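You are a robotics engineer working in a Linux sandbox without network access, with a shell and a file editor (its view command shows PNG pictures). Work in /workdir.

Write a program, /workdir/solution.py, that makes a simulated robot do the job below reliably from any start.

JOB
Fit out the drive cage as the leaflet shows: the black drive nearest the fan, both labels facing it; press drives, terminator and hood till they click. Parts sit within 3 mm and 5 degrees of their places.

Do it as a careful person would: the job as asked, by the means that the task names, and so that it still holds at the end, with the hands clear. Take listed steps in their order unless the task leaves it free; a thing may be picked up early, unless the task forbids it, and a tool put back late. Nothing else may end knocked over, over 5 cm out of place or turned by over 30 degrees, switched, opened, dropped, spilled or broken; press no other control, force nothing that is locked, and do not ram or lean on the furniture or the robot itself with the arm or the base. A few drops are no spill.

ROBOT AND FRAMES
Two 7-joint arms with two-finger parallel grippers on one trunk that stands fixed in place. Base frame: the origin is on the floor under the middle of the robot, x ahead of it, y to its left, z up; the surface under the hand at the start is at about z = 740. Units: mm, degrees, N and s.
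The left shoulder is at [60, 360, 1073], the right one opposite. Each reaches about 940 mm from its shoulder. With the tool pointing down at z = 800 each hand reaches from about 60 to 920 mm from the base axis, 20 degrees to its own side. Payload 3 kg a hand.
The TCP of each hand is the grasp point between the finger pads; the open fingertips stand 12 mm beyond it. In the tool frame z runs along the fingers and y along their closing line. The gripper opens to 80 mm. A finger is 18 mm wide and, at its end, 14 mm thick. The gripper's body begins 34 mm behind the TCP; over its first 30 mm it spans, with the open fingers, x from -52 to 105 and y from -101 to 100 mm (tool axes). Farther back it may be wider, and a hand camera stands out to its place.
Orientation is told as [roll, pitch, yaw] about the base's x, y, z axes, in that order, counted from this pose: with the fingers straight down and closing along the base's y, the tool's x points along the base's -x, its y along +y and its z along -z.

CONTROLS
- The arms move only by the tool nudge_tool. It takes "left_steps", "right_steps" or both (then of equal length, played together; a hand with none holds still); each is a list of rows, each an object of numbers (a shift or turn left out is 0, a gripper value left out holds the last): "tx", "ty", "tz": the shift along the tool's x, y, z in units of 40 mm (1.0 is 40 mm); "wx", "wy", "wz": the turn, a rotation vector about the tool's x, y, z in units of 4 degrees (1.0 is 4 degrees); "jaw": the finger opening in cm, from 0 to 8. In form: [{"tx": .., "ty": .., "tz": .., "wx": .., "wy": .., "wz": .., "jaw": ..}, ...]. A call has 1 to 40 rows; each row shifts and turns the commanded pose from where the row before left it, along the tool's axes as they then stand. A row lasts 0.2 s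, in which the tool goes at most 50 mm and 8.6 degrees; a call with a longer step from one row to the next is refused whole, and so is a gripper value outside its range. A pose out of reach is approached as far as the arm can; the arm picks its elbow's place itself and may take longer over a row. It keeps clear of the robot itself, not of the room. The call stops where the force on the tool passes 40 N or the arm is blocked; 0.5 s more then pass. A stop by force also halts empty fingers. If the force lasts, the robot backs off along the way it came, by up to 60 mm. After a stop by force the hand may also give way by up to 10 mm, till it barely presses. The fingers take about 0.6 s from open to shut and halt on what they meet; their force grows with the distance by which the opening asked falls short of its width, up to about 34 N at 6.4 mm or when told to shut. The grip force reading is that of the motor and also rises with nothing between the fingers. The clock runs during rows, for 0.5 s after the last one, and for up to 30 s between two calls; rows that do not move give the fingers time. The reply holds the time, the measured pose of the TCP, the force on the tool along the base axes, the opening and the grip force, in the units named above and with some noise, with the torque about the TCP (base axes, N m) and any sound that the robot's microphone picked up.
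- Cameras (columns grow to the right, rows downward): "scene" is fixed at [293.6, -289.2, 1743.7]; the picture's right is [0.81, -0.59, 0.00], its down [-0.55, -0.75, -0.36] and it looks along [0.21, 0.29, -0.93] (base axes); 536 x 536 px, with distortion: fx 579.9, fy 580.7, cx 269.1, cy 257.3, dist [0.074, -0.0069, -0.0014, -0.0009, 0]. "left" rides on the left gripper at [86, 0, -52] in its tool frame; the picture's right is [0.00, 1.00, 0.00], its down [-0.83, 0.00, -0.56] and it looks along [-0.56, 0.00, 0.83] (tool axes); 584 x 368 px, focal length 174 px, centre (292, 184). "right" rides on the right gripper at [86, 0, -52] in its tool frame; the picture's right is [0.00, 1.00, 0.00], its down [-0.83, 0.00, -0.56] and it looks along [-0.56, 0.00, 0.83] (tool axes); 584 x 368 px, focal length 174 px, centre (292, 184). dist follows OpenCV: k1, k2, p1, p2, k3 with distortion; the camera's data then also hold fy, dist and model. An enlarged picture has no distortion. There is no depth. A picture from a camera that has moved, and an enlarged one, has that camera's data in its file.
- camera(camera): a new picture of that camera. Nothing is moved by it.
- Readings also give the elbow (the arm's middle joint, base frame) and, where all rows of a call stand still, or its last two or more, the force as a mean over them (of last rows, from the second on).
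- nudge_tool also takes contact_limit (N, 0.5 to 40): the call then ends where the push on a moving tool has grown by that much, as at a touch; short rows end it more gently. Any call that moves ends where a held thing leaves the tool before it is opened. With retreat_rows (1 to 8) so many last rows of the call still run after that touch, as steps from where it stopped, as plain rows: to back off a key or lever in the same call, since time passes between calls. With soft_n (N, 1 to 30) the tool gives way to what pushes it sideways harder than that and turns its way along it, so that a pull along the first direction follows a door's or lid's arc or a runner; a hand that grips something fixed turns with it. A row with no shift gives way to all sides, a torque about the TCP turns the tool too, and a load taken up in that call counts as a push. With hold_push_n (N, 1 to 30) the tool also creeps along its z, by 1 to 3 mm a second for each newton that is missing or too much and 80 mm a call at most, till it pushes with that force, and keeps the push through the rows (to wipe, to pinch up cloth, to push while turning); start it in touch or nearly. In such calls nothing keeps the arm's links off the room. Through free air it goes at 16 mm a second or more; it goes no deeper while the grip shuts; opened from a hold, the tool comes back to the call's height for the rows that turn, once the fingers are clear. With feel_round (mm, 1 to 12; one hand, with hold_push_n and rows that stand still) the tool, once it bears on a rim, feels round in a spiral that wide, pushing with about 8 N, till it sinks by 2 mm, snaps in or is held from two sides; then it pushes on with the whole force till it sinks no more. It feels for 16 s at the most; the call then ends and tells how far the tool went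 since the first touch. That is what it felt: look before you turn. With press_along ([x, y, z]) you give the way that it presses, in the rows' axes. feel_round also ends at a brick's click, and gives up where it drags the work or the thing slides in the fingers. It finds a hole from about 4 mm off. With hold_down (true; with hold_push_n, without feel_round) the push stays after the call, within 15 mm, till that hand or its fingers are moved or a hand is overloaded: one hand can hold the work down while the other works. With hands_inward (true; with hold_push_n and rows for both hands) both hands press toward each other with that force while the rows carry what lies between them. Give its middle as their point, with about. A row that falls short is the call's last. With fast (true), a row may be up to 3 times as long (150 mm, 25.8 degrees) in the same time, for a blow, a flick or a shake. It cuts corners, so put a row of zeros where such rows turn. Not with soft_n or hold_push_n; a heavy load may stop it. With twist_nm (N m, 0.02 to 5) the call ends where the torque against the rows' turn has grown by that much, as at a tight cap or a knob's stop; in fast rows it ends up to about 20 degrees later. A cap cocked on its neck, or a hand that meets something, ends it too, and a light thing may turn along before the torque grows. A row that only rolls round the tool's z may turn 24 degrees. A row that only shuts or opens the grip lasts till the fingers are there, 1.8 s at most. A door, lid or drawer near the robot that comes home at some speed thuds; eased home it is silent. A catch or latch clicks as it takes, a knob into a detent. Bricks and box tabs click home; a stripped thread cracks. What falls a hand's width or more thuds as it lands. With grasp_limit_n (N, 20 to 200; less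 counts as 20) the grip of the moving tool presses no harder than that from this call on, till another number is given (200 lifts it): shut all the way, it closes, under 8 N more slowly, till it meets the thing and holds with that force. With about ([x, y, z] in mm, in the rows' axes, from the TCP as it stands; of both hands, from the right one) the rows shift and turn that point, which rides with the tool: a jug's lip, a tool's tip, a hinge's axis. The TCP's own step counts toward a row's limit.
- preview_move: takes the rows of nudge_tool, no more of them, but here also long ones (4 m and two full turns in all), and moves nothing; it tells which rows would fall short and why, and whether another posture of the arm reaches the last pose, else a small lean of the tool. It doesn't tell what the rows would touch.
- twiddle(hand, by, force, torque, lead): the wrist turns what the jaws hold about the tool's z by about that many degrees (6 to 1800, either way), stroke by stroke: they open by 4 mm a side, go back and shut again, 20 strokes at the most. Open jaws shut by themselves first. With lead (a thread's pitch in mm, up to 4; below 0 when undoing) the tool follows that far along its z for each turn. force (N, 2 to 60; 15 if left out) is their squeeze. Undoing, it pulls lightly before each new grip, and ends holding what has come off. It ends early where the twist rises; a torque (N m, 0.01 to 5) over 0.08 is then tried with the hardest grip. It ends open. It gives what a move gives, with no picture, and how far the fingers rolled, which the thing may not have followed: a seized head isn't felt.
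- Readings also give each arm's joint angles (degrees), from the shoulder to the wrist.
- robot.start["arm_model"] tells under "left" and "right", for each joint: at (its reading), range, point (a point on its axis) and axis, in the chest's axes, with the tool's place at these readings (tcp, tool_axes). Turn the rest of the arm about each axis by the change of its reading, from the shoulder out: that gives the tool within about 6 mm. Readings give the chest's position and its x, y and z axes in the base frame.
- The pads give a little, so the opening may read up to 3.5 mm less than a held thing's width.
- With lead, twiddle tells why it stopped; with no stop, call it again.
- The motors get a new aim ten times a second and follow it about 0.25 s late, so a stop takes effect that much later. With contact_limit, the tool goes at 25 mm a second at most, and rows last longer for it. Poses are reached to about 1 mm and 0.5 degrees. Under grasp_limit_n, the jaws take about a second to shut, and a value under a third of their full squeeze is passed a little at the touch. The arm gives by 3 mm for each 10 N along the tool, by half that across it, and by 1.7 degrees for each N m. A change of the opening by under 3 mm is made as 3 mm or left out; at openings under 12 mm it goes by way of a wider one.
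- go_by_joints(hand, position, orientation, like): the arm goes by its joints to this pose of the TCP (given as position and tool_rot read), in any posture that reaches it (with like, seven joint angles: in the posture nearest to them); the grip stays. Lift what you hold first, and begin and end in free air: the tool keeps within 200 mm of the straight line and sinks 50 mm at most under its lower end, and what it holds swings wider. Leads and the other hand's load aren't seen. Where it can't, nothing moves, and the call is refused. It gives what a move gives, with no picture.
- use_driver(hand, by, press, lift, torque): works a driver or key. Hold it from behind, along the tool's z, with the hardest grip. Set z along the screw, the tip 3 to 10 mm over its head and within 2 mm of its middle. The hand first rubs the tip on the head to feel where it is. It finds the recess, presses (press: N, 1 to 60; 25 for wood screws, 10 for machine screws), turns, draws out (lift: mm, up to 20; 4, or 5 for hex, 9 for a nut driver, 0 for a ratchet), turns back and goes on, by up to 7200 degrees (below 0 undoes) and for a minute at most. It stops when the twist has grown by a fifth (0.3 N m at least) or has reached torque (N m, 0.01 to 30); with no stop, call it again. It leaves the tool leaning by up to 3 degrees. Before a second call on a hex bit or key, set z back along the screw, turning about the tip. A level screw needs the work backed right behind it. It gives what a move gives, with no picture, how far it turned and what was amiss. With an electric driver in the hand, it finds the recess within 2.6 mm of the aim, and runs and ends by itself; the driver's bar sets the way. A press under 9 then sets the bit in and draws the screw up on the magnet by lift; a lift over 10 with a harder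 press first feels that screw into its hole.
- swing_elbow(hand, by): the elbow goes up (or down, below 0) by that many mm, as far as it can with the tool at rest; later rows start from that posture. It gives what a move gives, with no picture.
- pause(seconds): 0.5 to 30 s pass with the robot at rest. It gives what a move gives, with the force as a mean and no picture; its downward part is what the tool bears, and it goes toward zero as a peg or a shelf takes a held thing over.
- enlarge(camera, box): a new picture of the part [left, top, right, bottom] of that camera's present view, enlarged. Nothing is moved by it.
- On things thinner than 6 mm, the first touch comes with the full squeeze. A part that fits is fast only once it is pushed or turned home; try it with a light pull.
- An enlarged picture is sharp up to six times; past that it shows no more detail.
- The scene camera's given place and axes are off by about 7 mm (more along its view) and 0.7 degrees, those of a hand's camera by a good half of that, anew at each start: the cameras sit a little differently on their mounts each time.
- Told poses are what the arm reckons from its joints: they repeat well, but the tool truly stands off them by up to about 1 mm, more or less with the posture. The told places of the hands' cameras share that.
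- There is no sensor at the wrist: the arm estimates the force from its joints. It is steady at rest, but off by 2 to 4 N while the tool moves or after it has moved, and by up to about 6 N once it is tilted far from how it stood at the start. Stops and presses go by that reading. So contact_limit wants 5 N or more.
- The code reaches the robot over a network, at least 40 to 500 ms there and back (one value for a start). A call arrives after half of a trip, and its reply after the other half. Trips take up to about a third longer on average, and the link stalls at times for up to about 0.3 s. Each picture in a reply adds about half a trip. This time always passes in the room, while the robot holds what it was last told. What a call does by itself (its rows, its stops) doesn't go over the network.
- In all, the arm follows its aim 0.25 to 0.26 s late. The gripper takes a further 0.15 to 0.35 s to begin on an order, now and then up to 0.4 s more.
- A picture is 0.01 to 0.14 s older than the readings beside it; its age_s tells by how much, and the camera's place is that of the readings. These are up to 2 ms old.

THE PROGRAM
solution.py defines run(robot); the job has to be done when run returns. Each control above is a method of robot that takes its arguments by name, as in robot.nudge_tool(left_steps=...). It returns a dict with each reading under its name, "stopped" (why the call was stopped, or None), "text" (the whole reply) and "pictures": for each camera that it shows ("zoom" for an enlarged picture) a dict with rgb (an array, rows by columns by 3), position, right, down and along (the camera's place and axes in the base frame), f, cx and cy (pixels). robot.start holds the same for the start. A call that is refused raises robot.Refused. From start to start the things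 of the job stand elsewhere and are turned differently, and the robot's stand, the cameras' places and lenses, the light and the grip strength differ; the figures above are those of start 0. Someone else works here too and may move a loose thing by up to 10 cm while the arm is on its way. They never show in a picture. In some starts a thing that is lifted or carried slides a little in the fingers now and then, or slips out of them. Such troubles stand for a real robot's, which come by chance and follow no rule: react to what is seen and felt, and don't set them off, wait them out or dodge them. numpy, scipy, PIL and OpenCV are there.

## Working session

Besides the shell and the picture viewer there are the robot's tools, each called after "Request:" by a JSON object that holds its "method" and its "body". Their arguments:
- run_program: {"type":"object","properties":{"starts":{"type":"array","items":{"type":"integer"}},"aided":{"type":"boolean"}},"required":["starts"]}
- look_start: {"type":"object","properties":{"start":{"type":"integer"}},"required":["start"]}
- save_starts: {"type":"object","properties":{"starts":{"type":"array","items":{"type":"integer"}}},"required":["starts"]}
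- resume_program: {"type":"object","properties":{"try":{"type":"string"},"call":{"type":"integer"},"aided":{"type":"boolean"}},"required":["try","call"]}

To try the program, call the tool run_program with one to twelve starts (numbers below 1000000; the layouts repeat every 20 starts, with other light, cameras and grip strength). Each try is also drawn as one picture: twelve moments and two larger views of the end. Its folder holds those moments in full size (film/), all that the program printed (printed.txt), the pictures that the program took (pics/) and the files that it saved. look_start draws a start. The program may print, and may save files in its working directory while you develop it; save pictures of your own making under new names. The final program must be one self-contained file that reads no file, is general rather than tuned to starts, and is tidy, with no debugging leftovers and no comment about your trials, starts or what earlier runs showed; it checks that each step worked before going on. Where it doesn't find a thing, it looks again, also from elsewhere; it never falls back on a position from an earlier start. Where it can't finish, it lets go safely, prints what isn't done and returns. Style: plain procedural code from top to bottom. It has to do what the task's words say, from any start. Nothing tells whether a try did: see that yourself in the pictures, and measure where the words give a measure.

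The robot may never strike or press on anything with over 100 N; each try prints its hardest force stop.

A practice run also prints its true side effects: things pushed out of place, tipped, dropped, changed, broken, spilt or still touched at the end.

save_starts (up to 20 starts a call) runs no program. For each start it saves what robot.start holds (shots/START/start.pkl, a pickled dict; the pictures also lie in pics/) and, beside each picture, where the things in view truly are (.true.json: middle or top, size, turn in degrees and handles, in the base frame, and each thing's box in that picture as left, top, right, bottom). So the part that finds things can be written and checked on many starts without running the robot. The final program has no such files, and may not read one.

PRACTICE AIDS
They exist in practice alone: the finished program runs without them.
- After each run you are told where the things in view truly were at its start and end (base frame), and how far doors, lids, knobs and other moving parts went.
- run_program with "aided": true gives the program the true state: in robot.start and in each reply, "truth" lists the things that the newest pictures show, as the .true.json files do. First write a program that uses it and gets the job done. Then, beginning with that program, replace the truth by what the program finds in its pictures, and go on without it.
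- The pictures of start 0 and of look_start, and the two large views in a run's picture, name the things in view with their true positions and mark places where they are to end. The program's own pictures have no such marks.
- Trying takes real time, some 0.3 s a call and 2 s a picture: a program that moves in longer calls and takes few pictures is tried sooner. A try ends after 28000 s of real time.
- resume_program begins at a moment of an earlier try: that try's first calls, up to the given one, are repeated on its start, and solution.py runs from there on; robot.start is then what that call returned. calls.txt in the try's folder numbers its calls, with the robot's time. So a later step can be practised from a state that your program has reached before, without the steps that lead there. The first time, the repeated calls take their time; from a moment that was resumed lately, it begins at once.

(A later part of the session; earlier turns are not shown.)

```bash
cd /workdir && cat p5_job.py; cat debug.py; cat f.sh; cat lg.py
```

```text
# ------------------------------------------------------------------------------------------------ job

RAILS = [f"rail {number}" for number in (1, 2, 3, 4)]
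RAIL_SEATS = [frame((x, y, 20), (0, 0, 180 * (x > 0))) for x in (-51.1, 51.1) for y in (-25, 25)]
SEATS = {"silver drive": frame((0, 25, 20)), "black drive": frame((0, -25, 20)), "fan": frame((0, -67.45, 44.7)),
         "filter": frame((0, -86.8, 44.7)), "terminator": frame((108.2, -87, 23.4)), "hood": frame((0, 0, 136.8))}
RISE = {"rail": 125, "silver drive": 146, "black drive": 146, "fan": 101, "filter": 101, "terminator": 7, "hood": 31}
CLICKS = ("silver drive", "black drive", "terminator", "hood")


def rise(name, base):
    """How far above its seat a part is clear of the seat's mouth."""
    return RISE[kind(name)] if base == "cage" else min(RISE[kind(name)], 38)


def hover(name, way, gap):
    """The tool's pose at this distance before it takes a part."""
    return raised(WORLD[name] @ way["before"], gap, way_out(WORLD[name], way["before"]))


def approach(name, way):
    """Bring open fingers round a part, looking at it on the way."""
    hand, home, up = way["hand"], BASE[name], way_out(WORLD[name], way["before"])
    travel(hand, hover(name, way, 45), way["opening"])
    if home and not base_stands(home, look(hand, outline(home, WORLD[home]))):
        find_again(hand, home)
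        raise Trouble(f"the {home} has moved")
    if tool(hand)[2, 3] > hover(name, way, 45)[2, 3] + 20:
        check_part(hand, name)
        descend(hand, hover(name, way, 45))
    check_part(hand, name)
    move(hand, hover(name, way, 26))
    settle(hand, hover(name, way, 26), (0, 0, 0))
    if creep(hand, -26 - way["deeper"], 8, up):
        if (tool(hand) - hover(name, way, 0))[:3, 3] @ up > 3:
            raise Trouble(f"the fingers met something beside the {name}")
        move(hand, raised(tool(hand), 1, up))


def pick(name, way, goal):
    """Take a part and lift it a little."""
    approach(name, way)
    hand, grasp, up = way["hand"], hover(name, way, 0), way_up(name, way)
    grip = twist(untwist(inv(tool(hand)) @ grasp) * (1, 0, 1, 0, 1, 0)) @ inv(way["after"])
    width = jaws(hand, 0)
    if not max(way["width"] - 4.5, 1.5) < width < way["opening"] - PLAY + 3:
        jaws(hand, way["opening"])
        raise Trouble(f"the fingers missed the {name}")
    ARMS[hand].update(held=name, grip=grip, taken=grip, width=min(width, way["width"]), goal=goal,
                      origin=inv(pose_of(BASE[name])) @ WORLD.pop(name))
    if creep(hand, 45, 15, up):
        creep(hand, (grasp - tool(hand))[:3, 3] @ up, 15, up)
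        release(hand, BASE[name])
        if name in CLICKS and gap_between(name, WORLD[name], WORLD["cage"] @ SEATS[name]) < 3:
            CLICKED.add(name)
        raise Trouble(f"the {name} does not come free")


def measure(hand, base, seat):
    """Find the held part and the thing that is to take it in one picture; tells whether that thing has stayed."""
    arm = ARMS[hand]
    name, part = arm["held"], tool(hand) @ arm["taken"]
    mouth = outline(name, WORLD[base] @ seat if base else part)
    picture = look(hand, np.r_[outline(name, part), mouth + (25, 25, 0), mouth - (25, 25, 0)])
    axes = frame(tool(hand)[:3, 3], (0, 0, heading(tool(hand))))
    spreads = [(.8, 1.2, .5, .3, .5, .5), (.8, 1.2, 8, .3, .5, .5), (3, 1.2, 6, .3, 4, .5)]
    if not BASE[name]:
        spreads = [(1.5, 1.2, 1.5, .7, 1.5, .7), (3, 1.5, 6, 3, 4, 4), (5, 3, 6, 8, 8, 12)]
    seen, share = refine(name, part, picture, spreads, axes)
    if share < FAIR:
        raise Trouble(f"the {name} does not show in the hand")
    arm["grip"] = inv(tool(hand)) @ seen
    if gap_between(name, seen, part) > 4:
        arm["taken"] = arm["grip"]
    in_sight = (np.abs(project(picture, mouth[::2]) / picture["size"] - .5) < .5).all(1).any()
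    return not (base and in_sight) or base_stands(base, picture)


def align(hand, base, seat):
    """Bring the held part to just above the mouth of its seat."""
    arm = ARMS[hand]
    name, over = arm["held"], raised(seat, rise(arm["held"], base) + 6)
    searched = False
    for _ in range(6):
        if not measure(hand, base, seat) and not searched:
            find_again(hand, base)
            searched = True
            travel(hand, pose_of(base) @ over @ inv(arm["grip"]))
            continue
        goal = pose_of(base) @ over @ inv(arm["grip"])
        if posture(hand, goal)[2] > 712:
            raise Trouble(f"the {name}'s place is out of reach")
        miss = np.linalg.norm(((goal - tool(hand)) @ arm["grip"])[:3, 3])
        if tool(hand)[2, 3] > goal[2, 3] + 4:
            descend(hand, goal)
        elif np.abs(untwist(inv(goal) @ tool(hand))[3:]).max() > .6 or miss > 4:
            move(hand, goal)
        settle(hand, goal, arm["grip"][:3, 3])
        if miss < 3:
            return
    raise Trouble(f"the {name} could not be lined up")


def height_left(hand, base, seat):
    return (tool(hand) @ ARMS[hand]["grip"] - pose_of(base) @ seat)[2, 3]


def sink(hand, base, seat):
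    """Lower the held part as far as it goes; once it is in the mouth, a light catch gets another push."""
    for limit in (7, 8, 11):
        touched = creep(hand, -height_left(hand, base, seat) - 9, limit)
        if not touched or not 7 < height_left(hand, base, seat) < rise(ARMS[hand]["held"], base) - 22:
            break
    return height_left(hand, base, seat) if touched else np.inf


def press(hand, clicks, rest):
    """Press the held part straight down, harder and harder, and ease off again; tells whether it has clicked."""
    for force in (13, 18, 22, 26, 29, 32, 34, 34, 34):
        if NOW["clicks"] == clicks:
            bear(hand, rest + (0, 0, force))
    if NOW["clicks"] > clicks:
        CLICKED.add(ARMS[hand]["held"])
    for force in (18, 4, 2):
        bear(hand, rest + (0, 0, force))
    return NOW["clicks"] > clicks


def insert(hand, base, seat):
    """Put the held part into its seat, trying again a little aside where it catches."""
    arm, clicks = ARMS[hand], NOW["clicks"]
    name = arm["held"]
    latches = name in CLICKS and base == "cage"
    travel(hand, pose_of(base) @ seat @ inv(arm["grip"]))
    for offset in ((0, 0), (0, 0), (1, 0), (-1, 0), (0, 1), (0, -1)):
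        align(hand, base, seat @ frame((*offset, 0)))
        top, rest = arm["aim"], np.array(NOW[hand + "_force"])
        height = sink(hand, base, seat)
        if height < 9 and press(hand, clicks, rest) if latches else height < (3.5 if base else 15):
            if not base:
                bear(hand, rest + (0, 0, 1.5))
            return
        if creep(hand, top[2, 3] - arm["aim"][2, 3], 14) and latches and height_left(hand, base, seat) < 2:
            CLICKED.add(name)
            return
    raise Trouble(f"the {name} does not go home")


def release(hand, base):
    arm = ARMS[hand]
    name, arm["held"] = arm["held"], None
    WORLD[name], BASE[name] = tool(hand) @ arm["grip"], base
    jaws(hand, NOW[hand + "_width"] + PLAY)
    upright = abs(WORLD[name][2, 2]) > .75
    move(hand, raised(arm["aim"], 45) if upright else raised(arm["aim"], -60, arm["aim"][:3, 2]), 10)


def seated(hand, name, seat):
    """Whether a part that has been let go is seen in its seat, from here or from a second standpoint."""
    for yaw in (None, -30, 30):
        top = outline(name, WORLD["cage"] @ seat)[1::2]
        if yaw is not None:
            travel(hand, viewpoint(hand, top.mean(0), 200, yaw))
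        picture = look(hand, np.r_[top + (30, 30, 10), top - (30, 30, 40)])
        if not base_stands("cage", picture):
            find_again(hand, "cage")
            continue
        place = WORLD["cage"] @ seat
        seen, share = refine(name, place, picture, [(.5, .5, .7, .2, .2, .7), (1.5, 1.5, 5, 1, 1, 2)])
        if share > FAIR and gap_between(name, seen, place) < 3:
            WORLD[name], BASE[name] = standing(WORLD["cage"]) @ seat, "cage"
            return True
    return False


def dropped_in(name, seat):
    """Whether a part that was lost above its seat has come to sit in it."""
    place = WORLD["cage"] @ seat
    hand = min(ARMS, key=lambda hand: np.linalg.norm((tool(hand) - place)[:3, 3]))
    above = np.linalg.norm((last_seen(name) - place)[:2, 3]) < 12
    return above and seated(hand, name, seat)


def put_back(hand):
    """Return the held part to where it was taken from, or at least set it down there."""
    arm = ARMS[hand]
    base = "cage" if arm["held"] in CLICKED else BASE[arm["held"]]
    if arm["held"] not in CLICKED:
        try:
            insert(hand, base, arm["origin"])
        except Trouble:
            if not arm["held"]:
                return
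            travel(hand, pose_of(base) @ arm["origin"] @ inv(arm["grip"]))
            creep(hand, -height_left(hand, base, arm["origin"]) - 25, 7)
    release(hand, base)


def next_leg(name, goal):
    """The next way and stop for a part: the goal, else a pocket, else the table, standing or first lying on it."""
    _, way, stop = route(name, WORLD[name], goal, [pockets(name)])
    if not way:
        stands = clearings(name, [(0, 0, 0)], 35) if shape_of(name)["high"][2] < 120 else []  # tall parts would topple
        beds = [clearings(name, [rest, -rest], 55) for rest in np.array([(0, 90, 0), (90, 0, 0)])]
        _, way, stop = route(name, WORLD[name], goal, [pockets(name), stands, *beds])
    return way, stop


def drag(name):
    """Draw a loose part that no hand can take out into the open, with the shut fingertips pressed on it."""
    hand, pose, shift = next(drags(name) if not BASE[name] else iter(()), (None, None, None))
    if not hand:
        raise Trouble(f"no arm can bring the {name} to its place")
    travel(hand, pose, 0)
    descend(hand, raised(pose, 12))
    creep(hand, -24, 6)
    follow(hand, line(hand, ARMS[hand]["aim"], frame(shift) @ ARMS[hand]["aim"], 4), hold_push_n=6, soft_n=10)
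    ARMS[hand]["aim"] = tool(hand)
    WORLD[name] = frame((tool(hand) - pose)[:3, 3] * (1, 1, 0)) @ WORLD[name]
    move(hand, raised(tool(hand), 45), 10)


def install(name, seat):
    """Bring a part to its seat in the cage, in one leg or several."""
    for _ in range(6):
        if name in CLICKED:
            WORLD[name], BASE[name] = WORLD["cage"] @ seat, "cage"
            return
        if not BASE[name]:
            if name not in CLICKS and dropped_in(name, seat):
                return
            seek(name)
        if name == "hood":
            seat = min((seat, seat @ HALF_TURN), key=lambda pose: cost_of(name, WORLD[name], WORLD["cage"] @ pose))
        way, target = next_leg(name, ("cage", seat))
        if not way:
            drag(name)
            raise Trouble(f"the {name} lay where no hand could take it")
        base, stop = target
        pick(name, way, pose_of(base) @ stop)
        insert(way["hand"], base, stop)
        release(way["hand"], base)
        WORLD[name] = pose_of(base) @ stop
        if base == "cage" and (seated(way["hand"], name, seat) or name in CLICKED):
            return
        if base == "cage":
            BASE[name] = None
            break
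    raise Trouble(f"the {name} does not sit in its place")


def survey(hand, holder):
    """Find the cage, calibrate the hand's camera on it, and find the holder on that side."""
    WORLD["cage"] = discover(hand, "cage", (650, 0), {})
    calibrate(hand)
    take_stock(hand, holder, WORLD["cage"][:2, 3] + (-20, 280 * ARMS[hand]["side"]))
    if hand == "right":
        NOW["wall"] = WORLD[holder][1, 3] - 340
    else:
        NOW["back"] = max(np.mean([WORLD[holder][0, 3] for holder in STOCK]) + 200,
                          outline("cage", WORLD["cage"])[:, 0].max() + 40)  # the leaflet leans back from this x


def empty_hands():
    for hand, arm in ARMS.items():
        if arm["held"]:
            put_back(hand)


def attempt(step, *arguments):
    """Do a step and tell whether it worked; after a trouble, the hands are emptied."""
    try:
        step(*arguments)
        return True
    except Trouble as trouble:
        print(f"Trouble: {trouble}.")
    empty_hands()
    return False


def fit_out(to_do):
    """Install the listed parts in their order and strike them off; a troublesome rail waits for the other rails."""
    for hand, arm in ARMS.items():
        move(hand, raised(arm["aim"], max(parking(hand)[2, 3] - arm["aim"][2, 3], 0)))
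    for hand, holder in (("right", "drive holder"), ("left", "rail holder")):
        if not any(attempt(survey, hand, holder) for _ in range(4)):
            return
    costs = np.array([[cost_of(name, WORLD[name], WORLD["cage"] @ seat) for seat in RAIL_SEATS] for name in RAILS])
    seats = {RAILS[i]: RAIL_SEATS[j] for i, j in zip(*linear_sum_assignment((costs + 1) ** 2))} | SEATS
    troubles = dict.fromkeys(to_do, 0)
    while to_do and max(troubles.values()) < 10:
        name = min((name for name in to_do if kind(name) == kind(to_do[0])), key=lambda name: troubles[name] // 2)
        if attempt(install, name, seats[name]):
            to_do.remove(name)
        else:
            troubles[name] += 1


def run(robot):
    wake(robot)
    to_do = RAILS + list(SEATS)
    for step in (lambda: fit_out(to_do), empty_hands, lambda: park("left"), lambda: park("right")):
        try:
            step()
        except Trouble as trouble:
            print(f"Trouble: {trouble}.")
    print(f"Not done: {', '.join(to_do)}." if to_do else "The cage is fitted out.")


# ================================================================== DEBUG HOOKS (dev builds only)
import builtins, os, pickle, sys, time, traceback, copy
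DBG = dict(n=0, calls=0, log=open("log.txt", "w"), fits=[], t0=time.time(), pics={}, mute=0)
np.set_printoptions(precision=2, suppress=True, linewidth=200)
def L(*a):
    builtins.print(f"[{DBG['calls']:3d} {NOW.get('time', 0):5.0f}]", *a, file=DBG["log"], flush=True)
_call, _fit, _look, _run = call, fit, look, run
def call(control, **k):
    try: r = _call(control, **k)
    except Trouble as e:
        DBG["calls"] += 1; L("REFUSED", e); raise
    DBG["calls"] += 1
    if control == "nudge_tool":
        h = "left" if "left_steps" in k else "right"
        extra = {x: r[x] for x in r if not x.startswith(("left", "right", "chest", "head", "stop")) and x not in ("time", "text", "pictures", "truth")}
        st = r["stopped"] or ""
        st = "TOUCH" if "as much as was asked" in st else "!!" + st[:260] if st else ""
        if st or extra or "hold_push_n" in k:
            L("  nudge", h, len(k[h + "_steps"]), k.get("contact_limit", "push%s" % k["hold_push_n"] if "hold_push_n" in k else ""), "F", r[h + "_force"], "w", r[h + "_width"], "z", r[h + "_position"][2], st, extra or "")
    return r
def look(hand, points=None):
    p = _look(hand, points); DBG["n"] += 1; p["n"] = DBG["n"]
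    DBG["pics"][p["n"]] = {k: v for k, v in p.items() if k not in ("slopes", "screen", "tint", "faint", "rgb")} | dict(rgb=cv2.imencode(".png", np.clip(p["rgb"], 0, 255).round().astype(np.uint8))[1], tool=tool(hand), width=NOW[hand + "_width"], hand=hand, truth=NOW.get("truth"), mount=ARMS[hand]["mount"])
    return p
def _name(shape):
    return next((k for k, s in SHAPES.items() if s is shape), "set")
def fit(shape, guess, pictures, scene, spread, axes=None):
    pose, share = _fit(shape, guess, pictures, scene, spread, axes)
    ax = axes if axes is not None else guess @ frame((shape["low"] + shape["high"]) / 2)
    who = sys._getframe(1).f_code.co_name
    if who == 'refine': who = sys._getframe(2).f_code.co_name
    if not DBG["mute"]:
        L(f"  fit#{len(DBG['fits'])} {who} {_name(shape)} pic{pictures[0].get('n')} f={pictures[0]['f']:.0f} share={share:.2f} d=", untwist(inv(ax) @ pose @ inv(guess) @ ax))
        DBG["fits"].append(dict(name=_name(shape), guess=guess, pose=pose, share=share, pics=[p.get("n") for p in pictures], scene=[(_name(s), p) for s, p in scene], spread=spread, axes=axes, who=who))
    return pose, share
def _trace(fname, show=lambda *a, **k: "", after=None, mute=0):
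    f = globals()[fname]
    def g(*a, **k):
        if show is not None: L(fname, show(*a, **k))
        DBG["mute"] += mute
        try: r = f(*a, **k)
        except Trouble as e:
            L("TROUBLE in", fname, e); raise
        finally: DBG["mute"] -= mute
        if after: L(" ", fname, "->", after(r, *a, **k))
        return r
    globals()[fname] = g
def _st(p): return np.r_[p[:3, 3], Rotation.from_matrix(p[:3, :3]).as_euler("xyz", degrees=True)]
exec(open("/workdir/hooks.py").read())
def run(robot):
    try:
        if os.path.exists("/workdir/RESUME"):
            globals()["robot"] = robot; exec(open("/workdir/RESUME").read(), globals())
        else:
            _run(robot)
    except Exception:
        L(traceback.format_exc()); print(traceback.format_exc()[-400:])
    finally:
        pickle.dump(dict(pics=DBG["pics"], fits=DBG["fits"]), open("dbg.pkl", "wb"))
        L("end real", round(time.time() - DBG["t0"]), "clicks", NOW.get("clicks"), "MB", __import__("resource").getrusage(0).ru_maxrss // 1024)
        print("real s", round(time.time() - DBG["t0"]), "pics", DBG["n"], "clicks", NOW.get("clicks"))
f () 
{ 
    awk -F'[][ ]+' -v a=$2 -v b=$3 '$2>=a && $2<=b' runs/$1/log.txt | grep -v "fit#.*\(ranked\|base_st\)\|ranked\|inspect" | sed 's/array//g; s/  */ /g' | cut -c1-${4:-300}
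}
"""lg.py run: compact digest of logs"""
import sys,glob,re
for d in sorted(glob.glob(f'/workdir/runs/{sys.argv[1]}*')):
    L=open(d+'/log.txt').read().splitlines();print('##',d.split('/')[-1],L[-1][:60])
    out=[];cur=''
    for l in L:
        m=re.match(r'\[\s*(\d+)\s+(\d+)\]\s+(.*)',l)
        if not m:
            if 'Error' in l: out.append(l)
            continue
        n,t,x=m.groups()
        if '=====' in x: out.append(cur);cur=f"[{n}] {x.split('= ')[-1]}:"
        elif x.startswith('fit#'):
            k=re.match(r'fit#(\d+) (\S+) (.*) pic\d+ f=\d+ share=(\S+)',x)
            if float(k[4])<float(sys.argv[2] if len(sys.argv)>2 else .53): cur+=f" #{k[1]}:{k[2][:4]}:{k[3]}={k[4]}"
        elif x.startswith('pick ->'): cur+=' '+x[10].upper()
        elif x.startswith('sink'): cur+=' sink'+x[7:]
        elif x.startswith('bear'): cur+='p'
        elif x.startswith('press'): cur+=' z'+re.findall(r'-?\d+\.\d*',x)[2]
        elif x.startswith('seated'): cur+=' ok' if 'True' in x else ' NOTSEEN'
        elif x.startswith('next_leg -> no way'): cur+=' NOWAY'
        elif x.startswith('drag ->'): cur+=' dragged'
        elif x.startswith('GIVEUP'): cur+=' GIVEUP'
        elif x.startswith('next_leg'):
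            k=re.match(r"next_leg -> \('', '(.)\w+', 'cost', (\S+), 'w', (\d+), 'skew', array\((.*?)\), 'lean', (.*?\]), 'to', (.*?),",x)
            if k[6]!="'cage'" or float(k[2])>6: cur+=f" {{c{k[2]} w{k[3]} sk{re.sub(r'[.][0-9]*| ','',k[4])} {k[5].replace(' ','')} {k[6]}}}"
        elif x.startswith('seek ->'): cur+=' found:'+re.sub(r' +',' ',x[8:])
        elif x.startswith('DROP at'): cur+=' DROP'
        elif x.startswith(('seek','discover','put_back')) and '->' not in x: cur+=f' <{x}@{n}>'
        elif x.startswith('calibrate ->'): cur+=' cal'+x[x.rindex('array(')+6:-2].replace(' ','')
        elif x.startswith(('TROUBLE in install','TROUBLE in survey','REFUSED')): cur+=f' !{n}[{x[18:110]}]'
        elif '!!' in x: cur+=f" !!{n}[{x[x.index('!!')+2:][:110]}]"
        if "'heard'" in x: cur+=' *'+x[x.index("'heard'")+10:].split("'")[0]
    print('\n'.join(out+[cur]))
```

```bash
cd /workdir && python3 lg.py 032 0.0 | cut -c1-520
```

```text
## 032_start10 [584  1385] PRINT real s 1662 pics 149 clicks 0
 <discover cage@2> cal[0.09,0.13,0.26,0.06,0.15,0.17] <discover drive holder@20> <seek hood@25> found:err [-0.99 0.71 -0.67] tilt 5/6 at [ 527. -115. 774.] zrow [-0.06 0.07 1. ] <discover cage@33> cal[0.18,0.12,0.36,0.22,0.23,0.07] <discover rail holder@51>
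[56] rail 1: L DROP *thud !69[ the rail 1 slipped out of the fingers]
[69] rail 1: NOTSEEN <seek rail 1@74> found:err [-0.48 -0.33 0.41] tilt 4/5 at [637. 174. 820.] zrow [-0.08 0. 1. ] {c6.7 w27 sk[0,-0,0] [1,5] 'rail holder'} !94[ the fingers missed the rail 1]
[94] rail 2: L DROP !108[ the rail 2 slipped out of the fingers]
[108] rail 2: NOTSEEN <seek rail 2@113> found:err [-0.22 -0.06 0.41] tilt 88/88 at [688. 229. 763.] zrow [0.77 0.64 0.03] {c10.5 w8 sk[-17,-0,-0] [50,1] None} L sink 0.1p <seek rail 2@151> found:err [-0.35 0.08 0.14] tilt 90/90 at [657. 624. 756.] zrow [0.01 1. 0. ] {c12.6 w8 sk[0,-0,0] [52,38] 'rail holder'} L sink 33.0 sink 34.9 sink 33.4 sink 33.0 sink 32.9 sink 35.0 !208[ the rail 2 does not go home] <put_back left@208> sink 3.0p
[222] rail 3: L DROP !234[ the rail 3 slipped out of the fingers]
[234] rail 3: NOTSEEN <seek rail 3@243> found:err [-1.02 0.38 0.44] tilt 90/90 at [624. 78. 889.] zrow [ 1. -0.01 -0.01] {c11.6 w33 sk[-0,-0,7] [33,58] 'rail holder'} L sink 0.2 L sink 0.1 ok
[309] rail 4: L DROP !321[ the rail 4 slipped out of the fingers]
[321] rail 4: NOTSEEN <seek rail 4@329> found:err [-1.39 1.45 -0.18] tilt 22/23 at [637. 82. 825.] zrow [-0.18 -0.34 0.92] NOWAY !344[ no arm can bring the rail 4 to its place]
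[344] rail 1: <seek rail 1@344> found:err [-0.36 -0.54 0.19] tilt 4/4 at [637. 173. 820.] zrow [-0.07 0. 1. ] {c6.3 w33 sk[0,0,-11] [1,5] 'rail holder'} !375[ the rail 1 does not come free]
[375] rail 1: <seek rail 1@375> found:err [-0.25 -0.89 -0.14] tilt 5/5 at [637. 175. 820.] zrow [-0.09 0. 1. ] {c6.2 w33 sk[0,0,-11] [6,1] 'rail holder'} !402[ the rail 1 does not come free]
[402] rail 2: <seek rail 2@402> found:err [-0.41 -0.06 0.56] tilt 90/90 at [655. 622. 757.] zrow [0.01 1. 0.01] {c13.4 w8 sk[0,0,-0] [46,44] 'rail holder'} L sink 0.5 L sink 0.3 ok
[461] rail 4: <seek rail 4@461> found:err [-0.98 0.82 0.01] tilt 22/23 at [631. 90. 823.] zrow [-0.35 -0.15 0.92] {c6.6 w4 sk[12,-0,0] [21,8] 'rail holder'} !492[ the rail 4 does not come free]
[492] rail 4: <seek rail 4@492> found:err [-1.44 1.23 0.67] tilt 21/21 at [629. 91. 824.] zrow [-0.32 -0.16 0.93] {c6.0 w4 sk[7,-0,-2] [21,1] 'rail holder'} !525[ the fingers missed the rail 4]
[525] rail 1: <seek rail 1@525> found:err [-0.1 -0.56 0.29] tilt 5/5 at [639. 175. 820.] zrow [-0.09 0. 1. ] {c6.6 w27 sk[0,0,0] [0,5] 'rail holder'} !553[ the fingers missed the rail 1] GIVEUP
[553] rail 4: <seek rail 4@553> found:err [-0.66 0.62 0.33] tilt 21/21 at [629. 90. 823.] zrow [-0.33 -0.14 0.93] {c7.2 w4 sk[10,-0,6] [22,2] 'rail holder'} !581[ the rail 4 does not come free] GIVEUP
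## 032_start12 [717  1601] PRINT real s 2047 pics 190 clicks 0
 <discover cage@2> cal[0.04,0.1,0.18,0.06,0.09,0.05] <discover drive holder@21> <seek hood@26> found:err [ 0.33 0.71 -0.23] tilt 0/0 at [ 559. -318. 777.] zrow [-0. 0. 1.] <discover cage@35> cal[0.16,0.2,0.43,0.24,0.3,0.28] <discover rail holder@61>
[66] rail 1: L DROP !!75[stopped in row 11 (left hand): the held thing left the tool; the commanded pose is now the measured one {'hear] *thud !76[ the rail 1 slipped out of the fingers]
[76] rail 1: <seek rail 1@76> found:err [0.34 0.89 0.43] tilt 96/95 at [667. 330. 751.] zrow [ 1. 0.02 -0.1 ] {c13.0 w33 sk[0,-0,0] [41,54] 'rail holder'} L sink 17.9 <discover rail holder@120> !128[ the rail holder was not found] <put_back left@128> *thud
[138] rail 2: <discover rail holder@142> !145[ the rail holder has moved]
[145] rail 2: !148[ the rail 2 is not where it was]
[148] rail 3: {c5.4 w4 sk[1,-0,-6] [6,5] 'rail holder'} L DROP *thud !163[ the rail 3 slipped out of the fingers]
[163] rail 3: <seek rail 3@163> found:err [-0. 0.36 -0.67] tilt 90/90 at [712. 303. 753.] zrow [-1. -0. 0.] {c13.0 w27 sk[4,-0,17] [28,28] None} L sink 8.4p <seek rail 3@221> found:err [ 0.4 0.59 -0.25] tilt 90/90 at [561. 444. 744.] zrow [-1. -0. 0.] {c14.2 w33 sk[0,0,0] [26,63] 'rail holder'} L !279[ the rail 3 could not be lined up] <put_back left@279> sink 0.3p
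[291] rail 4: {c6.6 w4 sk[-0,-0,0] [8,8] 'rail holder'} !306[ the fingers missed the rail 4]
[306] rail 4: {c6.8 w4 sk[-0,0,-4] [2,1] 'rail holder'} L DROP *thud !321[ the rail 4 slipped out of the fingers]
[321] rail 1: <seek rail 1@321> !356[ the rail 1 was not found]
[356] rail 1: <seek rail 1@356> !384[ the rail 1 was not found]
[384] rail 2: <seek rail 2@384> found:err [ 0.21 -0.38 -0.18] tilt 84/85 at [656. 5. 751.] zrow [-1. -0.02 0.1 ] {c5.0 w33 sk[0,-0,0] [5,0] None} R DROP *thud !416[ the rail 2 slipped out of the fingers]
[416] rail 2: <seek rail 2@416> found:err [0.59 0.71 0.21] tilt 90/90 at [ 631. -557. 744.] zrow [-1. -0. -0.] {c18.5 w33 sk[0,-0,0] [42,48] 'rail holder'} R !465[ the rail 2 could not be lined up] <put_back right@465> sink -0.2p
[480] rail 3: <seek rail 3@480> found:err [ 0.4 0.41 -0.31] tilt 90/90 at [560. 443. 744.] zrow [-1. -0. 0.] {c14.4 w27 sk[0,0,0] [27,63] 'rail holder'} !506[ the fingers missed the rail 3]
[506] rail 3: <seek rail 3@506> found:err [-0.21 -0.13 -0.43] tilt 90/90 at [561. 444. 744.] zrow [-1. -0.01 0. ] {c14.1 w33 sk[0,0,0] [28,61] 'rail holder'} L !550[ the rail 3 does not show in the hand] <put_back left@550> sink 0.5p
[567] rail 4: <seek rail 4@567> found:err [-0.07 0.08 -0.13] tilt 0/0 at [638. 212. 823.] zrow [-0. -0. 1.] R sink -0.4 ok
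[615] rail 1: <seek rail 1@615> !638[ the rail 1 was not found] GIVEUP
[638] rail 2: <seek rail 2@638> found:err [0.9 0.97 0.25] tilt 90/90 at [ 632. -558. 744.] zrow [-1. -0. -0.] {c20.1 w33 sk[0,-0,0] [39,51] 'rail holder'} R !673[ the rail 2 does not show in the hand] <put_back right@673> sink -0.0p GIVEUP
[691] rail 3: <seek rail 3@691> found:err [ 0.07 0.33 -0.21] tilt 90/90 at [560. 441. 744.] zrow [-1. -0. 0.] {c14.2 w27 sk[0,-0,0] [29,61] 'rail holder'} !715[ the fingers missed the rail 3] GIVEUP
## 032_start14 [565  1378] PRINT real s 1823 pics 148 clicks 0
 <discover cage@2> cal[0.13,0.1,0.14,0.07,0.06,0.11] <discover drive holder@20> <seek hood@26> found:err [-0.85 0.26 -0.31] tilt 7/6 at [ 444. -301. 774.] zrow [-0.02 0.11 0.99] <discover cage@35> cal[0.11,0.18,0.2,0.16,0.26,0.14] <discover rail holder@59>
[68] rail 1: L DROP *thud !79[ the rail 1 slipped out of the fingers]
[79] rail 1: NOTSEEN <seek rail 1@88> found:err [ 0.85 0.38 -0.08] tilt 90/90 at [491. 74. 756.] zrow [-0. -1. -0.] {c14.5 w4 sk[-7,0,-3] [50,40] 'rail holder'} R sink 0.7 L sink -0.4 ok
[173] rail 2: L DROP *thud !183[ the rail 2 slipped out of the fingers]
[183] rail 2: NOTSEEN <seek rail 2@192> !223[ the rail 2 was not found]
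[223] rail 3: R DROP *thud !233[ the rail 3 slipped out of the fingers]
[233] rail 3: NOTSEEN <seek rail 3@238> found:err [ 0.68 0.23 -0.58] tilt 18/19 at [563. 4. 816.] zrow [0.32 0. 0.95] R sink 0.5 ok
[284] rail 4: R DROP *thud !295[ the rail 4 slipped out of the fingers]
[295] rail 4: NOTSEEN <seek rail 4@300> found:err [ 0.81 0.22 -0.72] tilt 90/90 at [760. 67. 743.] zrow [ 1. -0.02 -0. ] NOWAY !332[ the left arm did not arrive (out of reach)]
[332] rail 2: NOTSEEN <seek rail 2@342> found:err [ 0.95 0.22 -0.04] tilt 37/37 at [593. -95. 812.] zrow [-0.61 0. 0.79] NOWAY !362[ no arm can bring the rail 2 to its place]
[362] rail 2: <seek rail 2@362> found:err [ 0.78 -0.3 -0.06] tilt 87/87 at [733. 64. 747.] zrow [ 1. -0.03 0.05] NOWAY dragged !389[ the rail 2 lay where no hand could take it]
[389] rail 4: <seek rail 4@389> !407[ the rail 4 was not found]
[407] rail 4: <seek rail 4@407> found:err [ 1.01 0.18 -0.67] tilt 37/37 at [593. -95. 811.] zrow [-0.61 -0. 0.79] NOWAY !429[ no arm can bring the rail 4 to its place]
[429] rail 2: <seek rail 2@429> found:err [ 0.56 -0.01 -0.62] tilt 90/90 at [686. 148. 743.] zrow [ 1. -0.02 -0. ] {c5.4 w33 sk[0,-0,0] [2,1] None} L sink 0.2p <seek rail 2@466> found:err [ 0.58 -0.11 -0.22] tilt 90/90 at [479. 460. 744.] zrow [ 1. -0. 0.] {c13.1 w33 sk[0,0,0] [36,54] 'rail holder'} L sink 35.6 sink 35.5 sink 35.4 sink 35.6 sink 35.6 sink 35.6 !523[ the rail 2 does not go home] <put_back left@523> sink inf sink -3.0p GIVEUP
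[543] rail 4: <seek rail 4@543> found:err [0.74 0.21 0.04] tilt 37/37 at [593. -95. 812.] zrow [-0.61 -0. 0.8 ] NOWAY !563[ no arm can bring the rail 4 to its place] GIVEUP
## 032_start15 [584  1360] PRINT real s 1713 pics 144 clicks 0
 <discover cage@2> cal[0.19,0.15,0.27,0.58,0.18,0.13] <discover drive holder@19> <discover cage@24> cal[0.23,0.24,0.49,0.09,0.56,0.33] <discover rail holder@44> <seek fan@51> found:err [ 0.84 -0.36 -0.15] tilt 0/0 at [564. 369. 801.] zrow [-0. -0.01 1. ]
[59] rail 1: L DROP *thud !72[ the rail 1 slipped out of the fingers]
[72] rail 1: NOTSEEN <seek rail 1@81> found:err [ 0.49 -1.08 0.57] tilt 90/90 at [740. 202. 745.] zrow [1. 0.02 0. ] NOWAY dragged !109[ the rail 1 lay where no hand could take it]
[109] rail 2: L DROP *thud !120[ the rail 2 slipped out of the fingers]
[120] rail 2: NOTSEEN <seek rail 2@129> found:err [ 0.02 -0.47 0.27] tilt 96/95 at [720. 168. 751.] zrow [ 1. -0.02 -0.1 ] {c4.8 w33 sk[0,-0,0] [3,3] None} L sink 3.2p <seek rail 2@177> found:err [ 0.98 -0.11 0.11] tilt 90/90 at [576. 554. 744.] zrow [ 1. 0.01 -0. ] {c13.1 w33 sk[0,-0,0] [31,59] 'rail holder'} L sink 35.3 sink 34.9 sink 34.8 sink 35.3 sink 34.9 sink 35.0 !237[ the rail 2 does not go home] <put_back left@237> sink -6.2p
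[252] rail 3: L DROP !264[ the rail 3 slipped out of the fingers]
[264] rail 3: NOTSEEN <seek rail 3@273> found:err [ 0.02 -0.17 -0.19] tilt 45/45 at [581. 66. 809.] zrow [-0.66 0.25 0.71] NOWAY !293[ no arm can bring the rail 3 to its place]
[293] rail 4: L DROP *thud !306[ the rail 4 slipped out of the fingers]
[306] rail 4: NOTSEEN <seek rail 4@314> found:err [ 0.12 -0.8 -0.94] tilt 90/90 at [450. 56. 747.] zrow [-0.97 0.24 0. ] {c16.1 w33 sk[7,0,7] [51,40] 'rail holder'} L sink 1.0 L sink -0.9 ok
[380] rail 1: <seek rail 1@380> found:err [-0.1 -0.53 -0.22] tilt 90/90 at [689. 165. 744.] zrow [1. 0.01 0. ] {c13.8 w33 sk[0,-0,0] [25,65] 'rail holder'} L sink 0.1 L sink -0.2 ok
[446] rail 2: <seek rail 2@446> found:err [0.93 0.09 0.42] tilt 90/90 at [575. 554. 744.] zrow [ 1. 0.01 -0. ] {c13.4 w33 sk[0,-0,-1] [32,58] 'rail holder'} !!471[stopped in row 1 (left hand): the force on the tool passed its limit at 40 N (the readings are from after the ] L !475[ the rail 2 does not show in the hand] <put_back left@475> !!480[stopped in row 8 (left hand): the force on the tool passed its limit at 40 N (the readings are from after the ]
[483] rail 2: <seek rail 2@483> found:err [ 0.13 -0.03 0.16] tilt 90/90 at [575. 554. 744.] zrow [ 1. 0.01 -0. ] {c13.3 w33 sk[-0,-0,-0] [33,57] 'rail holder'} L sink -0.5 L sink -0.2 ok
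[545] rail 3: <seek rail 3@545> found:err [ 0.42 -0.4 0.33] tilt 48/48 at [581. 63. 806.] zrow [-0.71 0.22 0.67] NOWAY !556[ no arm can bring the rail 3 to its place]
[556] rail 3: <seek rail 3@556> found:err [ 0.46 -0.3 0.42] tilt 47/48 at [581. 63. 806.] zrow [-0.7 0.24 0.68] NOWAY !569[ no arm can bring the rail 3 to its place]
[569] rail 3: <seek rail 3@569> found:err [ 0.4 -0.08 0.56] tilt 48/48 at [581. 63. 807.] zrow [-0.7 0.23 0.68] NOWAY !582[ no arm can bring the rail 3 to its place] GIVEUP
## 032_start17 [436  1148] PRINT real s 1525 pics 133 clicks 0
 <discover cage@2> cal[0.15,0.29,0.41,0.11,0.39,0.14] <discover drive holder@21> <seek hood@26> found:err [ 1.92 -0.99 -0.15] tilt 6/6 at [ 438. -281. 775.] zrow [-0.07 0.08 0.99] <discover cage@35> cal[0.1,0.22,0.52,0.18,0.22,0.3] <discover rail holder@52>
[57] rail 1: L DROP *thud !70[ the rail 1 slipped out of the fingers]
[70] rail 1: NOTSEEN <seek rail 1@75> found:err [-0.34 -0.75 0.98] tilt 88/88 at [568. 85. 764.] zrow [0.78 0.62 0.03] {c10.8 w8 sk[-18,0,0] [53,8] None} L sink 0.8p <seek rail 1@113> found:err [-0.06 -0.55 0.23] tilt 90/90 at [559. 456. 756.] zrow [0.01 1. 0. ] {c10.3 w4 sk[-1,-0,0] [30,60] 'rail holder'} L sink 1.0 L sink 1.1 ok
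[176] rail 2: L DROP !191[ the rail 2 slipped out of the fingers]
[191] rail 2: ok
[192] rail 3: L DROP !204[ the rail 3 slipped out of the fingers]
[204] rail 3: NOTSEEN <seek rail 3@213> found:err [ 1.91 -1.48 -0. ] tilt 19/19 at [554. -79. 830.] zrow [ 0.32 -0.02 0.95] {c9.3 w8 sk[14,-0,-12] [19,3] 'rail holder'} !256[ the rail 3 does not come free]
[256] rail 4: L DROP *thud !272[ the rail 4 slipped out of the fingers]
[272] rail 4: NOTSEEN <seek rail 4@281> found:err [-0.28 -0.6 1.19] tilt 38/38 at [580. -45. 823.] zrow [-0.47 -0.4 0.79] NOWAY !298[ no arm can bring the rail 4 to its place]
[298] rail 3: NOTSEEN <seek rail 3@303> found:err [ 2.39 -1.69 -0.38] tilt 19/19 at [550. -78. 830.] zrow [ 0.32 -0. 0.95] {c8.9 w4 sk[-0,0,-14] [19,4] 'rail holder'} !!339[stopped in row 1 (right hand): the force on the tool passed its limit at 40 N (the readings are from after the] R !343[ the rail 3 does not show in the hand] <put_back right@343>
[350] rail 3: <seek rail 3@350> !381[ the rail 3 was not found]
[381] rail 4: <seek rail 4@381> found:err [-0.07 0.07 1.12] tilt 43/43 at [581. -51. 813.] zrow [-0.6 -0.32 0.74] NOWAY !392[ no arm can bring the rail 4 to its place]
[392] rail 4: NOTSEEN <seek rail 4@397> found:err [ 2.27 -0.71 0.57] tilt 42/43 at [583. -52. 813.] zrow [-0.59 -0.32 0.74] NOWAY !410[ no arm can bring the rail 4 to its place]
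[410] rail 3: <seek rail 3@410> !427[ the rail 3 was not found] GIVEUP
[427] rail 4: <seek rail 4@427> found:err [ 2.23 -0.62 0.45] tilt 42/43 at [583. -52. 812.] zrow [-0.59 -0.32 0.74] NOWAY !435[ no arm can bring the rail 4 to its place] GIVEUP
## 032_start19 [603  1653] PRINT real s 1992 pics 143 clicks 0
 <discover cage@2> cal[0.25,0.16,0.48,0.17,0.4,0.31] <discover drive holder@20> <seek hood@26> found:err [-0.04 -1.68 -0.13] tilt 0/0 at [ 552. -324. 777.] zrow [-0.01 0.01 1. ] <discover cage@34> cal[0.1,0.12,0.26,0.15,0.21,0.09] <discover rail holder@53>
[58] rail 1: L DROP *thud !71[ the rail 1 slipped out of the fingers]
[71] rail 1: NOTSEEN <seek rail 1@76> found:err [-0.42 -0.82 0.08] tilt 90/90 at [661. 8. 751.] zrow [-1. 0.05 0.01] {c7.1 w33 sk[0,0,17] [3,2] None} L sink -0.1p <seek rail 1@120> found:err [-0.35 -0.66 0.34] tilt 89/90 at [663. 455. 744.] zrow [-1. -0.01 0.01] {c12.8 w33 sk[0,0,0] [40,49] 'rail holder'} L sink 0.4 L sink -0.2 ok
[184] rail 2: L DROP !197[ the rail 2 slipped out of the fingers]
[197] rail 2: NOTSEEN <seek rail 2@202> found:err [ 0.48 -1.66 -0.1 ] tilt 89/89 at [ 655. -154. 889.] zrow [-1. 0.01 0.02] {c6.5 w33 sk[0,0,6] [6,4] None} L sink 0.1p <seek rail 2@241> found:err [-0.07 -0.74 -0.15] tilt 90/90 at [673. 454. 744.] zrow [-1. 0. -0.] {c13.2 w33 sk[0,0,0] [31,59] 'rail holder'} L !!264[stopped in row 35 (left hand): the held thing left the tool; the commanded pose is now the measured one {'hear] *thud !264[ the rail 2 slipped out of the fingers]
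[264] rail 3: R DROP !280[ the rail 3 slipped out of the fingers]
[280] rail 3: NOTSEEN <seek rail 3@285> found:err [-0.12 -0.7 0.14] tilt 90/89 at [ 644. -108. 889.] zrow [-1. 0.01 0.01] {c8.6 w27 sk[0,0,0] [55,35] 'rail holder'} R sink 34.7 sink 34.4 sink 0.9 R !!361[stopped in row 11 (right hand): the held thing left the tool; the commanded pose is now the measured one ] !361[ the rail 3 slipped out of the fingers]
[361] rail 4: R DROP *thud !371[ the rail 4 slipped out of the fingers]
[371] rail 4: <seek rail 4@371> found:err [-0.7 -0.91 0.22] tilt 90/91 at [680. 27. 753.] zrow [-0.99 -0.15 -0. ] {c5.8 w33 sk[0,-0,0] [16,13] None} R sink 3.8p <seek rail 4@418> found:err [ 0.51 -1.88 0.06] tilt 90/90 at [ 628. -565. 744.] zrow [-1. -0. -0.] {c18.5 w33 sk[0,-0,0] [38,52] 'rail holder'} R sink 1.0 R sink -0.5 ok
[487] rail 2: <seek rail 2@487> found:err [-0.45 -0.63 0.29] tilt 90/90 at [805. 241. 744.] zrow [ 1. -0. -0.] {c7.5 w33 sk[0,-0,0] [8,8] None} L sink 0.5p <seek rail 2@533> found:err [-0.65 -0.53 0.55] tilt 90/90 at [712. 421. 745.] zrow [1. 0. 0.] {c12.5 w33 sk[0,0,0] [40,50] 'rail holder'} L sink -0.3 L sink 0.6 ok
[600] rail 3: ok
## 032_start21 [583  1600] PRINT real s 2088 pics 153 clicks 0
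 <discover cage@2> cal[0.05,0.11,0.21,0.15,0.15,0.15] <discover drive holder@20> <seek hood@25> found:err [-1.31 0.08 -0.04] tilt 6/6 at [ 556. -288. 775.] zrow [0.07 0.08 0.99] <discover cage@33> cal[0.22,0.27,0.5,0.13,0.27,0.26] <discover rail holder@53>
[58] rail 1: L DROP *thud !71[ the rail 1 slipped out of the fingers]
[71] rail 1: NOTSEEN <seek rail 1@76> found:err [ 0.18 -1.7 1.14] tilt 20/21 at [736. 30. 810.] zrow [-0.35 -0.01 0.94] {c20.6 w33 sk[-10,0,31] [21,42] 'rail holder'} !!102[stopped in row 1 (left hand): the force on the tool passed its limit at 40 N (the readings are from after the ] !105[ the fingers missed the rail 1]
[105] rail 2: L DROP *thud !117[ the rail 2 slipped out of the fingers]
[117] rail 2: NOTSEEN <seek rail 2@122> found:err [ 0.47 -1.45 0.97] tilt 24/25 at [685. 32. 808.] zrow [-0.41 0. 0.91] {c7.3 w4 sk[14,0,-0] [24,1] 'rail holder'} !154[ the fingers missed the rail 2]
[154] rail 3: L DROP *thud !165[ the rail 3 slipped out of the fingers]
[165] rail 3: NOTSEEN <seek rail 3@173> found:err [-1.18 0.47 -0.09] tilt 90/90 at [ 740. -178. 751.] zrow [ 1. -0.01 -0. ] NOWAY !191[ no arm can bring the rail 3 to its place]
[191] rail 4: R DROP !204[ the rail 4 slipped out of the fingers]
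[204] rail 4: NOTSEEN <seek rail 4@209> found:err [-0.27 -1.78 0.76] tilt 90/89 at [733. -36. 890.] zrow [-1. -0.01 -0. ] {c12.3 w33 sk[0,0,0] [47,43] 'rail holder'} L sink 0.1 R sink 0.0 ok
[274] rail 1: <seek rail 1@274> found:err [ 0.52 -2.07 0.65] tilt 22/22 at [726. 29. 810.] zrow [-0.37 0. 0.93] NOWAY !285[ no arm can bring the rail 1 to its place]
[285] rail 1: <seek rail 1@285> found:err [ 0.32 -1.99 0.94] tilt 22/22 at [725. 29. 810.] zrow [-0.37 0. 0.93] {c9.0 w4 sk[15,-0,-0] [22,1] 'rail holder'} !315[ the rail 1 does not come free]
[315] rail 2: <seek rail 2@315> found:err [-0.08 -1.08 0.79] tilt 30/30 at [676. 44. 805.] zrow [-0.5 0.01 0.86] {c20.4 w33 sk[0,-0,-28] [28,59] 'rail holder'} !338[ the fingers missed the rail 2]
[338] rail 2: <seek rail 2@338> found:err [ 0.05 -1.06 0.32] tilt 90/90 at [790. -3. 748.] zrow [-0.97 -0.25 -0. ] {c15.2 w33 sk[-4,-0,29] [19,12] None} !362[ the left hand met something on its way down]
[362] rail 3: <seek rail 3@362> found:err [-1.18 -0.1 -0.43] tilt 90/90 at [ 741. -170. 751.] zrow [ 1. -0.01 -0.01] {c17.0 w33 sk[-0,-0,-15] [12,11] None} R !386[ the right arm did not arrive (out of reach)] <put_back right@386> sink -3.3p
[401] rail 3: <seek rail 3@401> found:err [-0.76 0.06 -0.17] tilt 90/90 at [ 739. -172. 751.] zrow [ 1. -0.01 -0. ] {c11.6 w27 sk[0,-0,0] [6,6] None} !424[ the fingers missed the rail 3]
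[424] rail 1: <seek rail 1@424> found:err [ 0.15 -1.03 0.83] tilt 31/31 at [706. 41. 808.] zrow [-0.47 -0.2 0.86] {c10.6 w33 sk[0,0,0] [24,49] 'rail holder'} !457[ the rail 1 does not come free] GIVEUP
[457] rail 2: <seek rail 2@457> found:err [ 0.06 -1.22 0.66] tilt 90/90 at [791. -3. 750.] zrow [-0.94 -0.33 -0. ] NOWAY dragged !483[ the rail 2 lay where no hand could take it] GIVEUP
[483] rail 3: <seek rail 3@483> found:err [-1.04 0.34 0.14] tilt 90/90 at [ 739. -183. 751.] zrow [ 1. -0. -0.] {c16.6 w27 sk[-0,-0,-25] [5,5] None} R sink 3.9p <seek rail 3@519> found:err [-1.23 0.59 0.21] tilt 90/90 at [ 617. -549. 744.] zrow [ 1. 0. -0.] {c16.8 w33 sk[0,-0,0] [45,45] 'rail holder'} R sink -0.9 L sink 0.3 ok
## 032_start23 [265   571] PRINT real s 693 pics 74 clicks 0
 <discover cage@2> cal[0.11,0.22,0.22,0.23,0.21,0.21] <discover drive holder@20> <discover cage@25> cal[0.12,0.09,0.23,0.21,0.34,0.15] <discover rail holder@46>
[53] rail 1: L DROP *thud !63[ the rail 1 slipped out of the fingers]
[63] rail 1: NOTSEEN <seek rail 1@71> found:err [-0.28 -0.32 -0.01] tilt 63/63 at [709. 137. 785.] zrow [-0.89 0.02 0.45] {c7.5 w33 sk[0,0,0] [13,13] None} L !!101[stopped in row 33 (left hand): the held thing left the tool; the commanded pose is now the measured one {'hear] *thud !101[ the rail 1 slipped out of the fingers]
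[101] rail 2: L DROP *thud !114[ the rail 2 slipped out of the fingers]
[114] rail 2: NOTSEEN <seek rail 2@119> found:err [0.17 0.13 0.31] tilt 4/5 at [724. 78. 820.] zrow [-0.08 0. 1. ] {c6.5 w33 sk[0,0,0] [7,2] 'rail holder'} L sink -0.1 L sink -0.3 ok
[179] rail 3: L DROP !189[ the rail 3 slipped out of the fingers]
[189] rail 3: ok
[190] rail 4: L DROP !200[ the rail 4 slipped out of the fingers]
[200] rail 4: ok
[201] rail 1: <seek rail 1@201> found:err [-0.38 0.61 0.02] tilt 89/90 at [701. 525. 744.] zrow [-1. -0.03 0.01] {c13.7 w33 sk[0,-0,0] [28,61] 'rail holder'} L sink -0.2 L sink 0.3 ok
```

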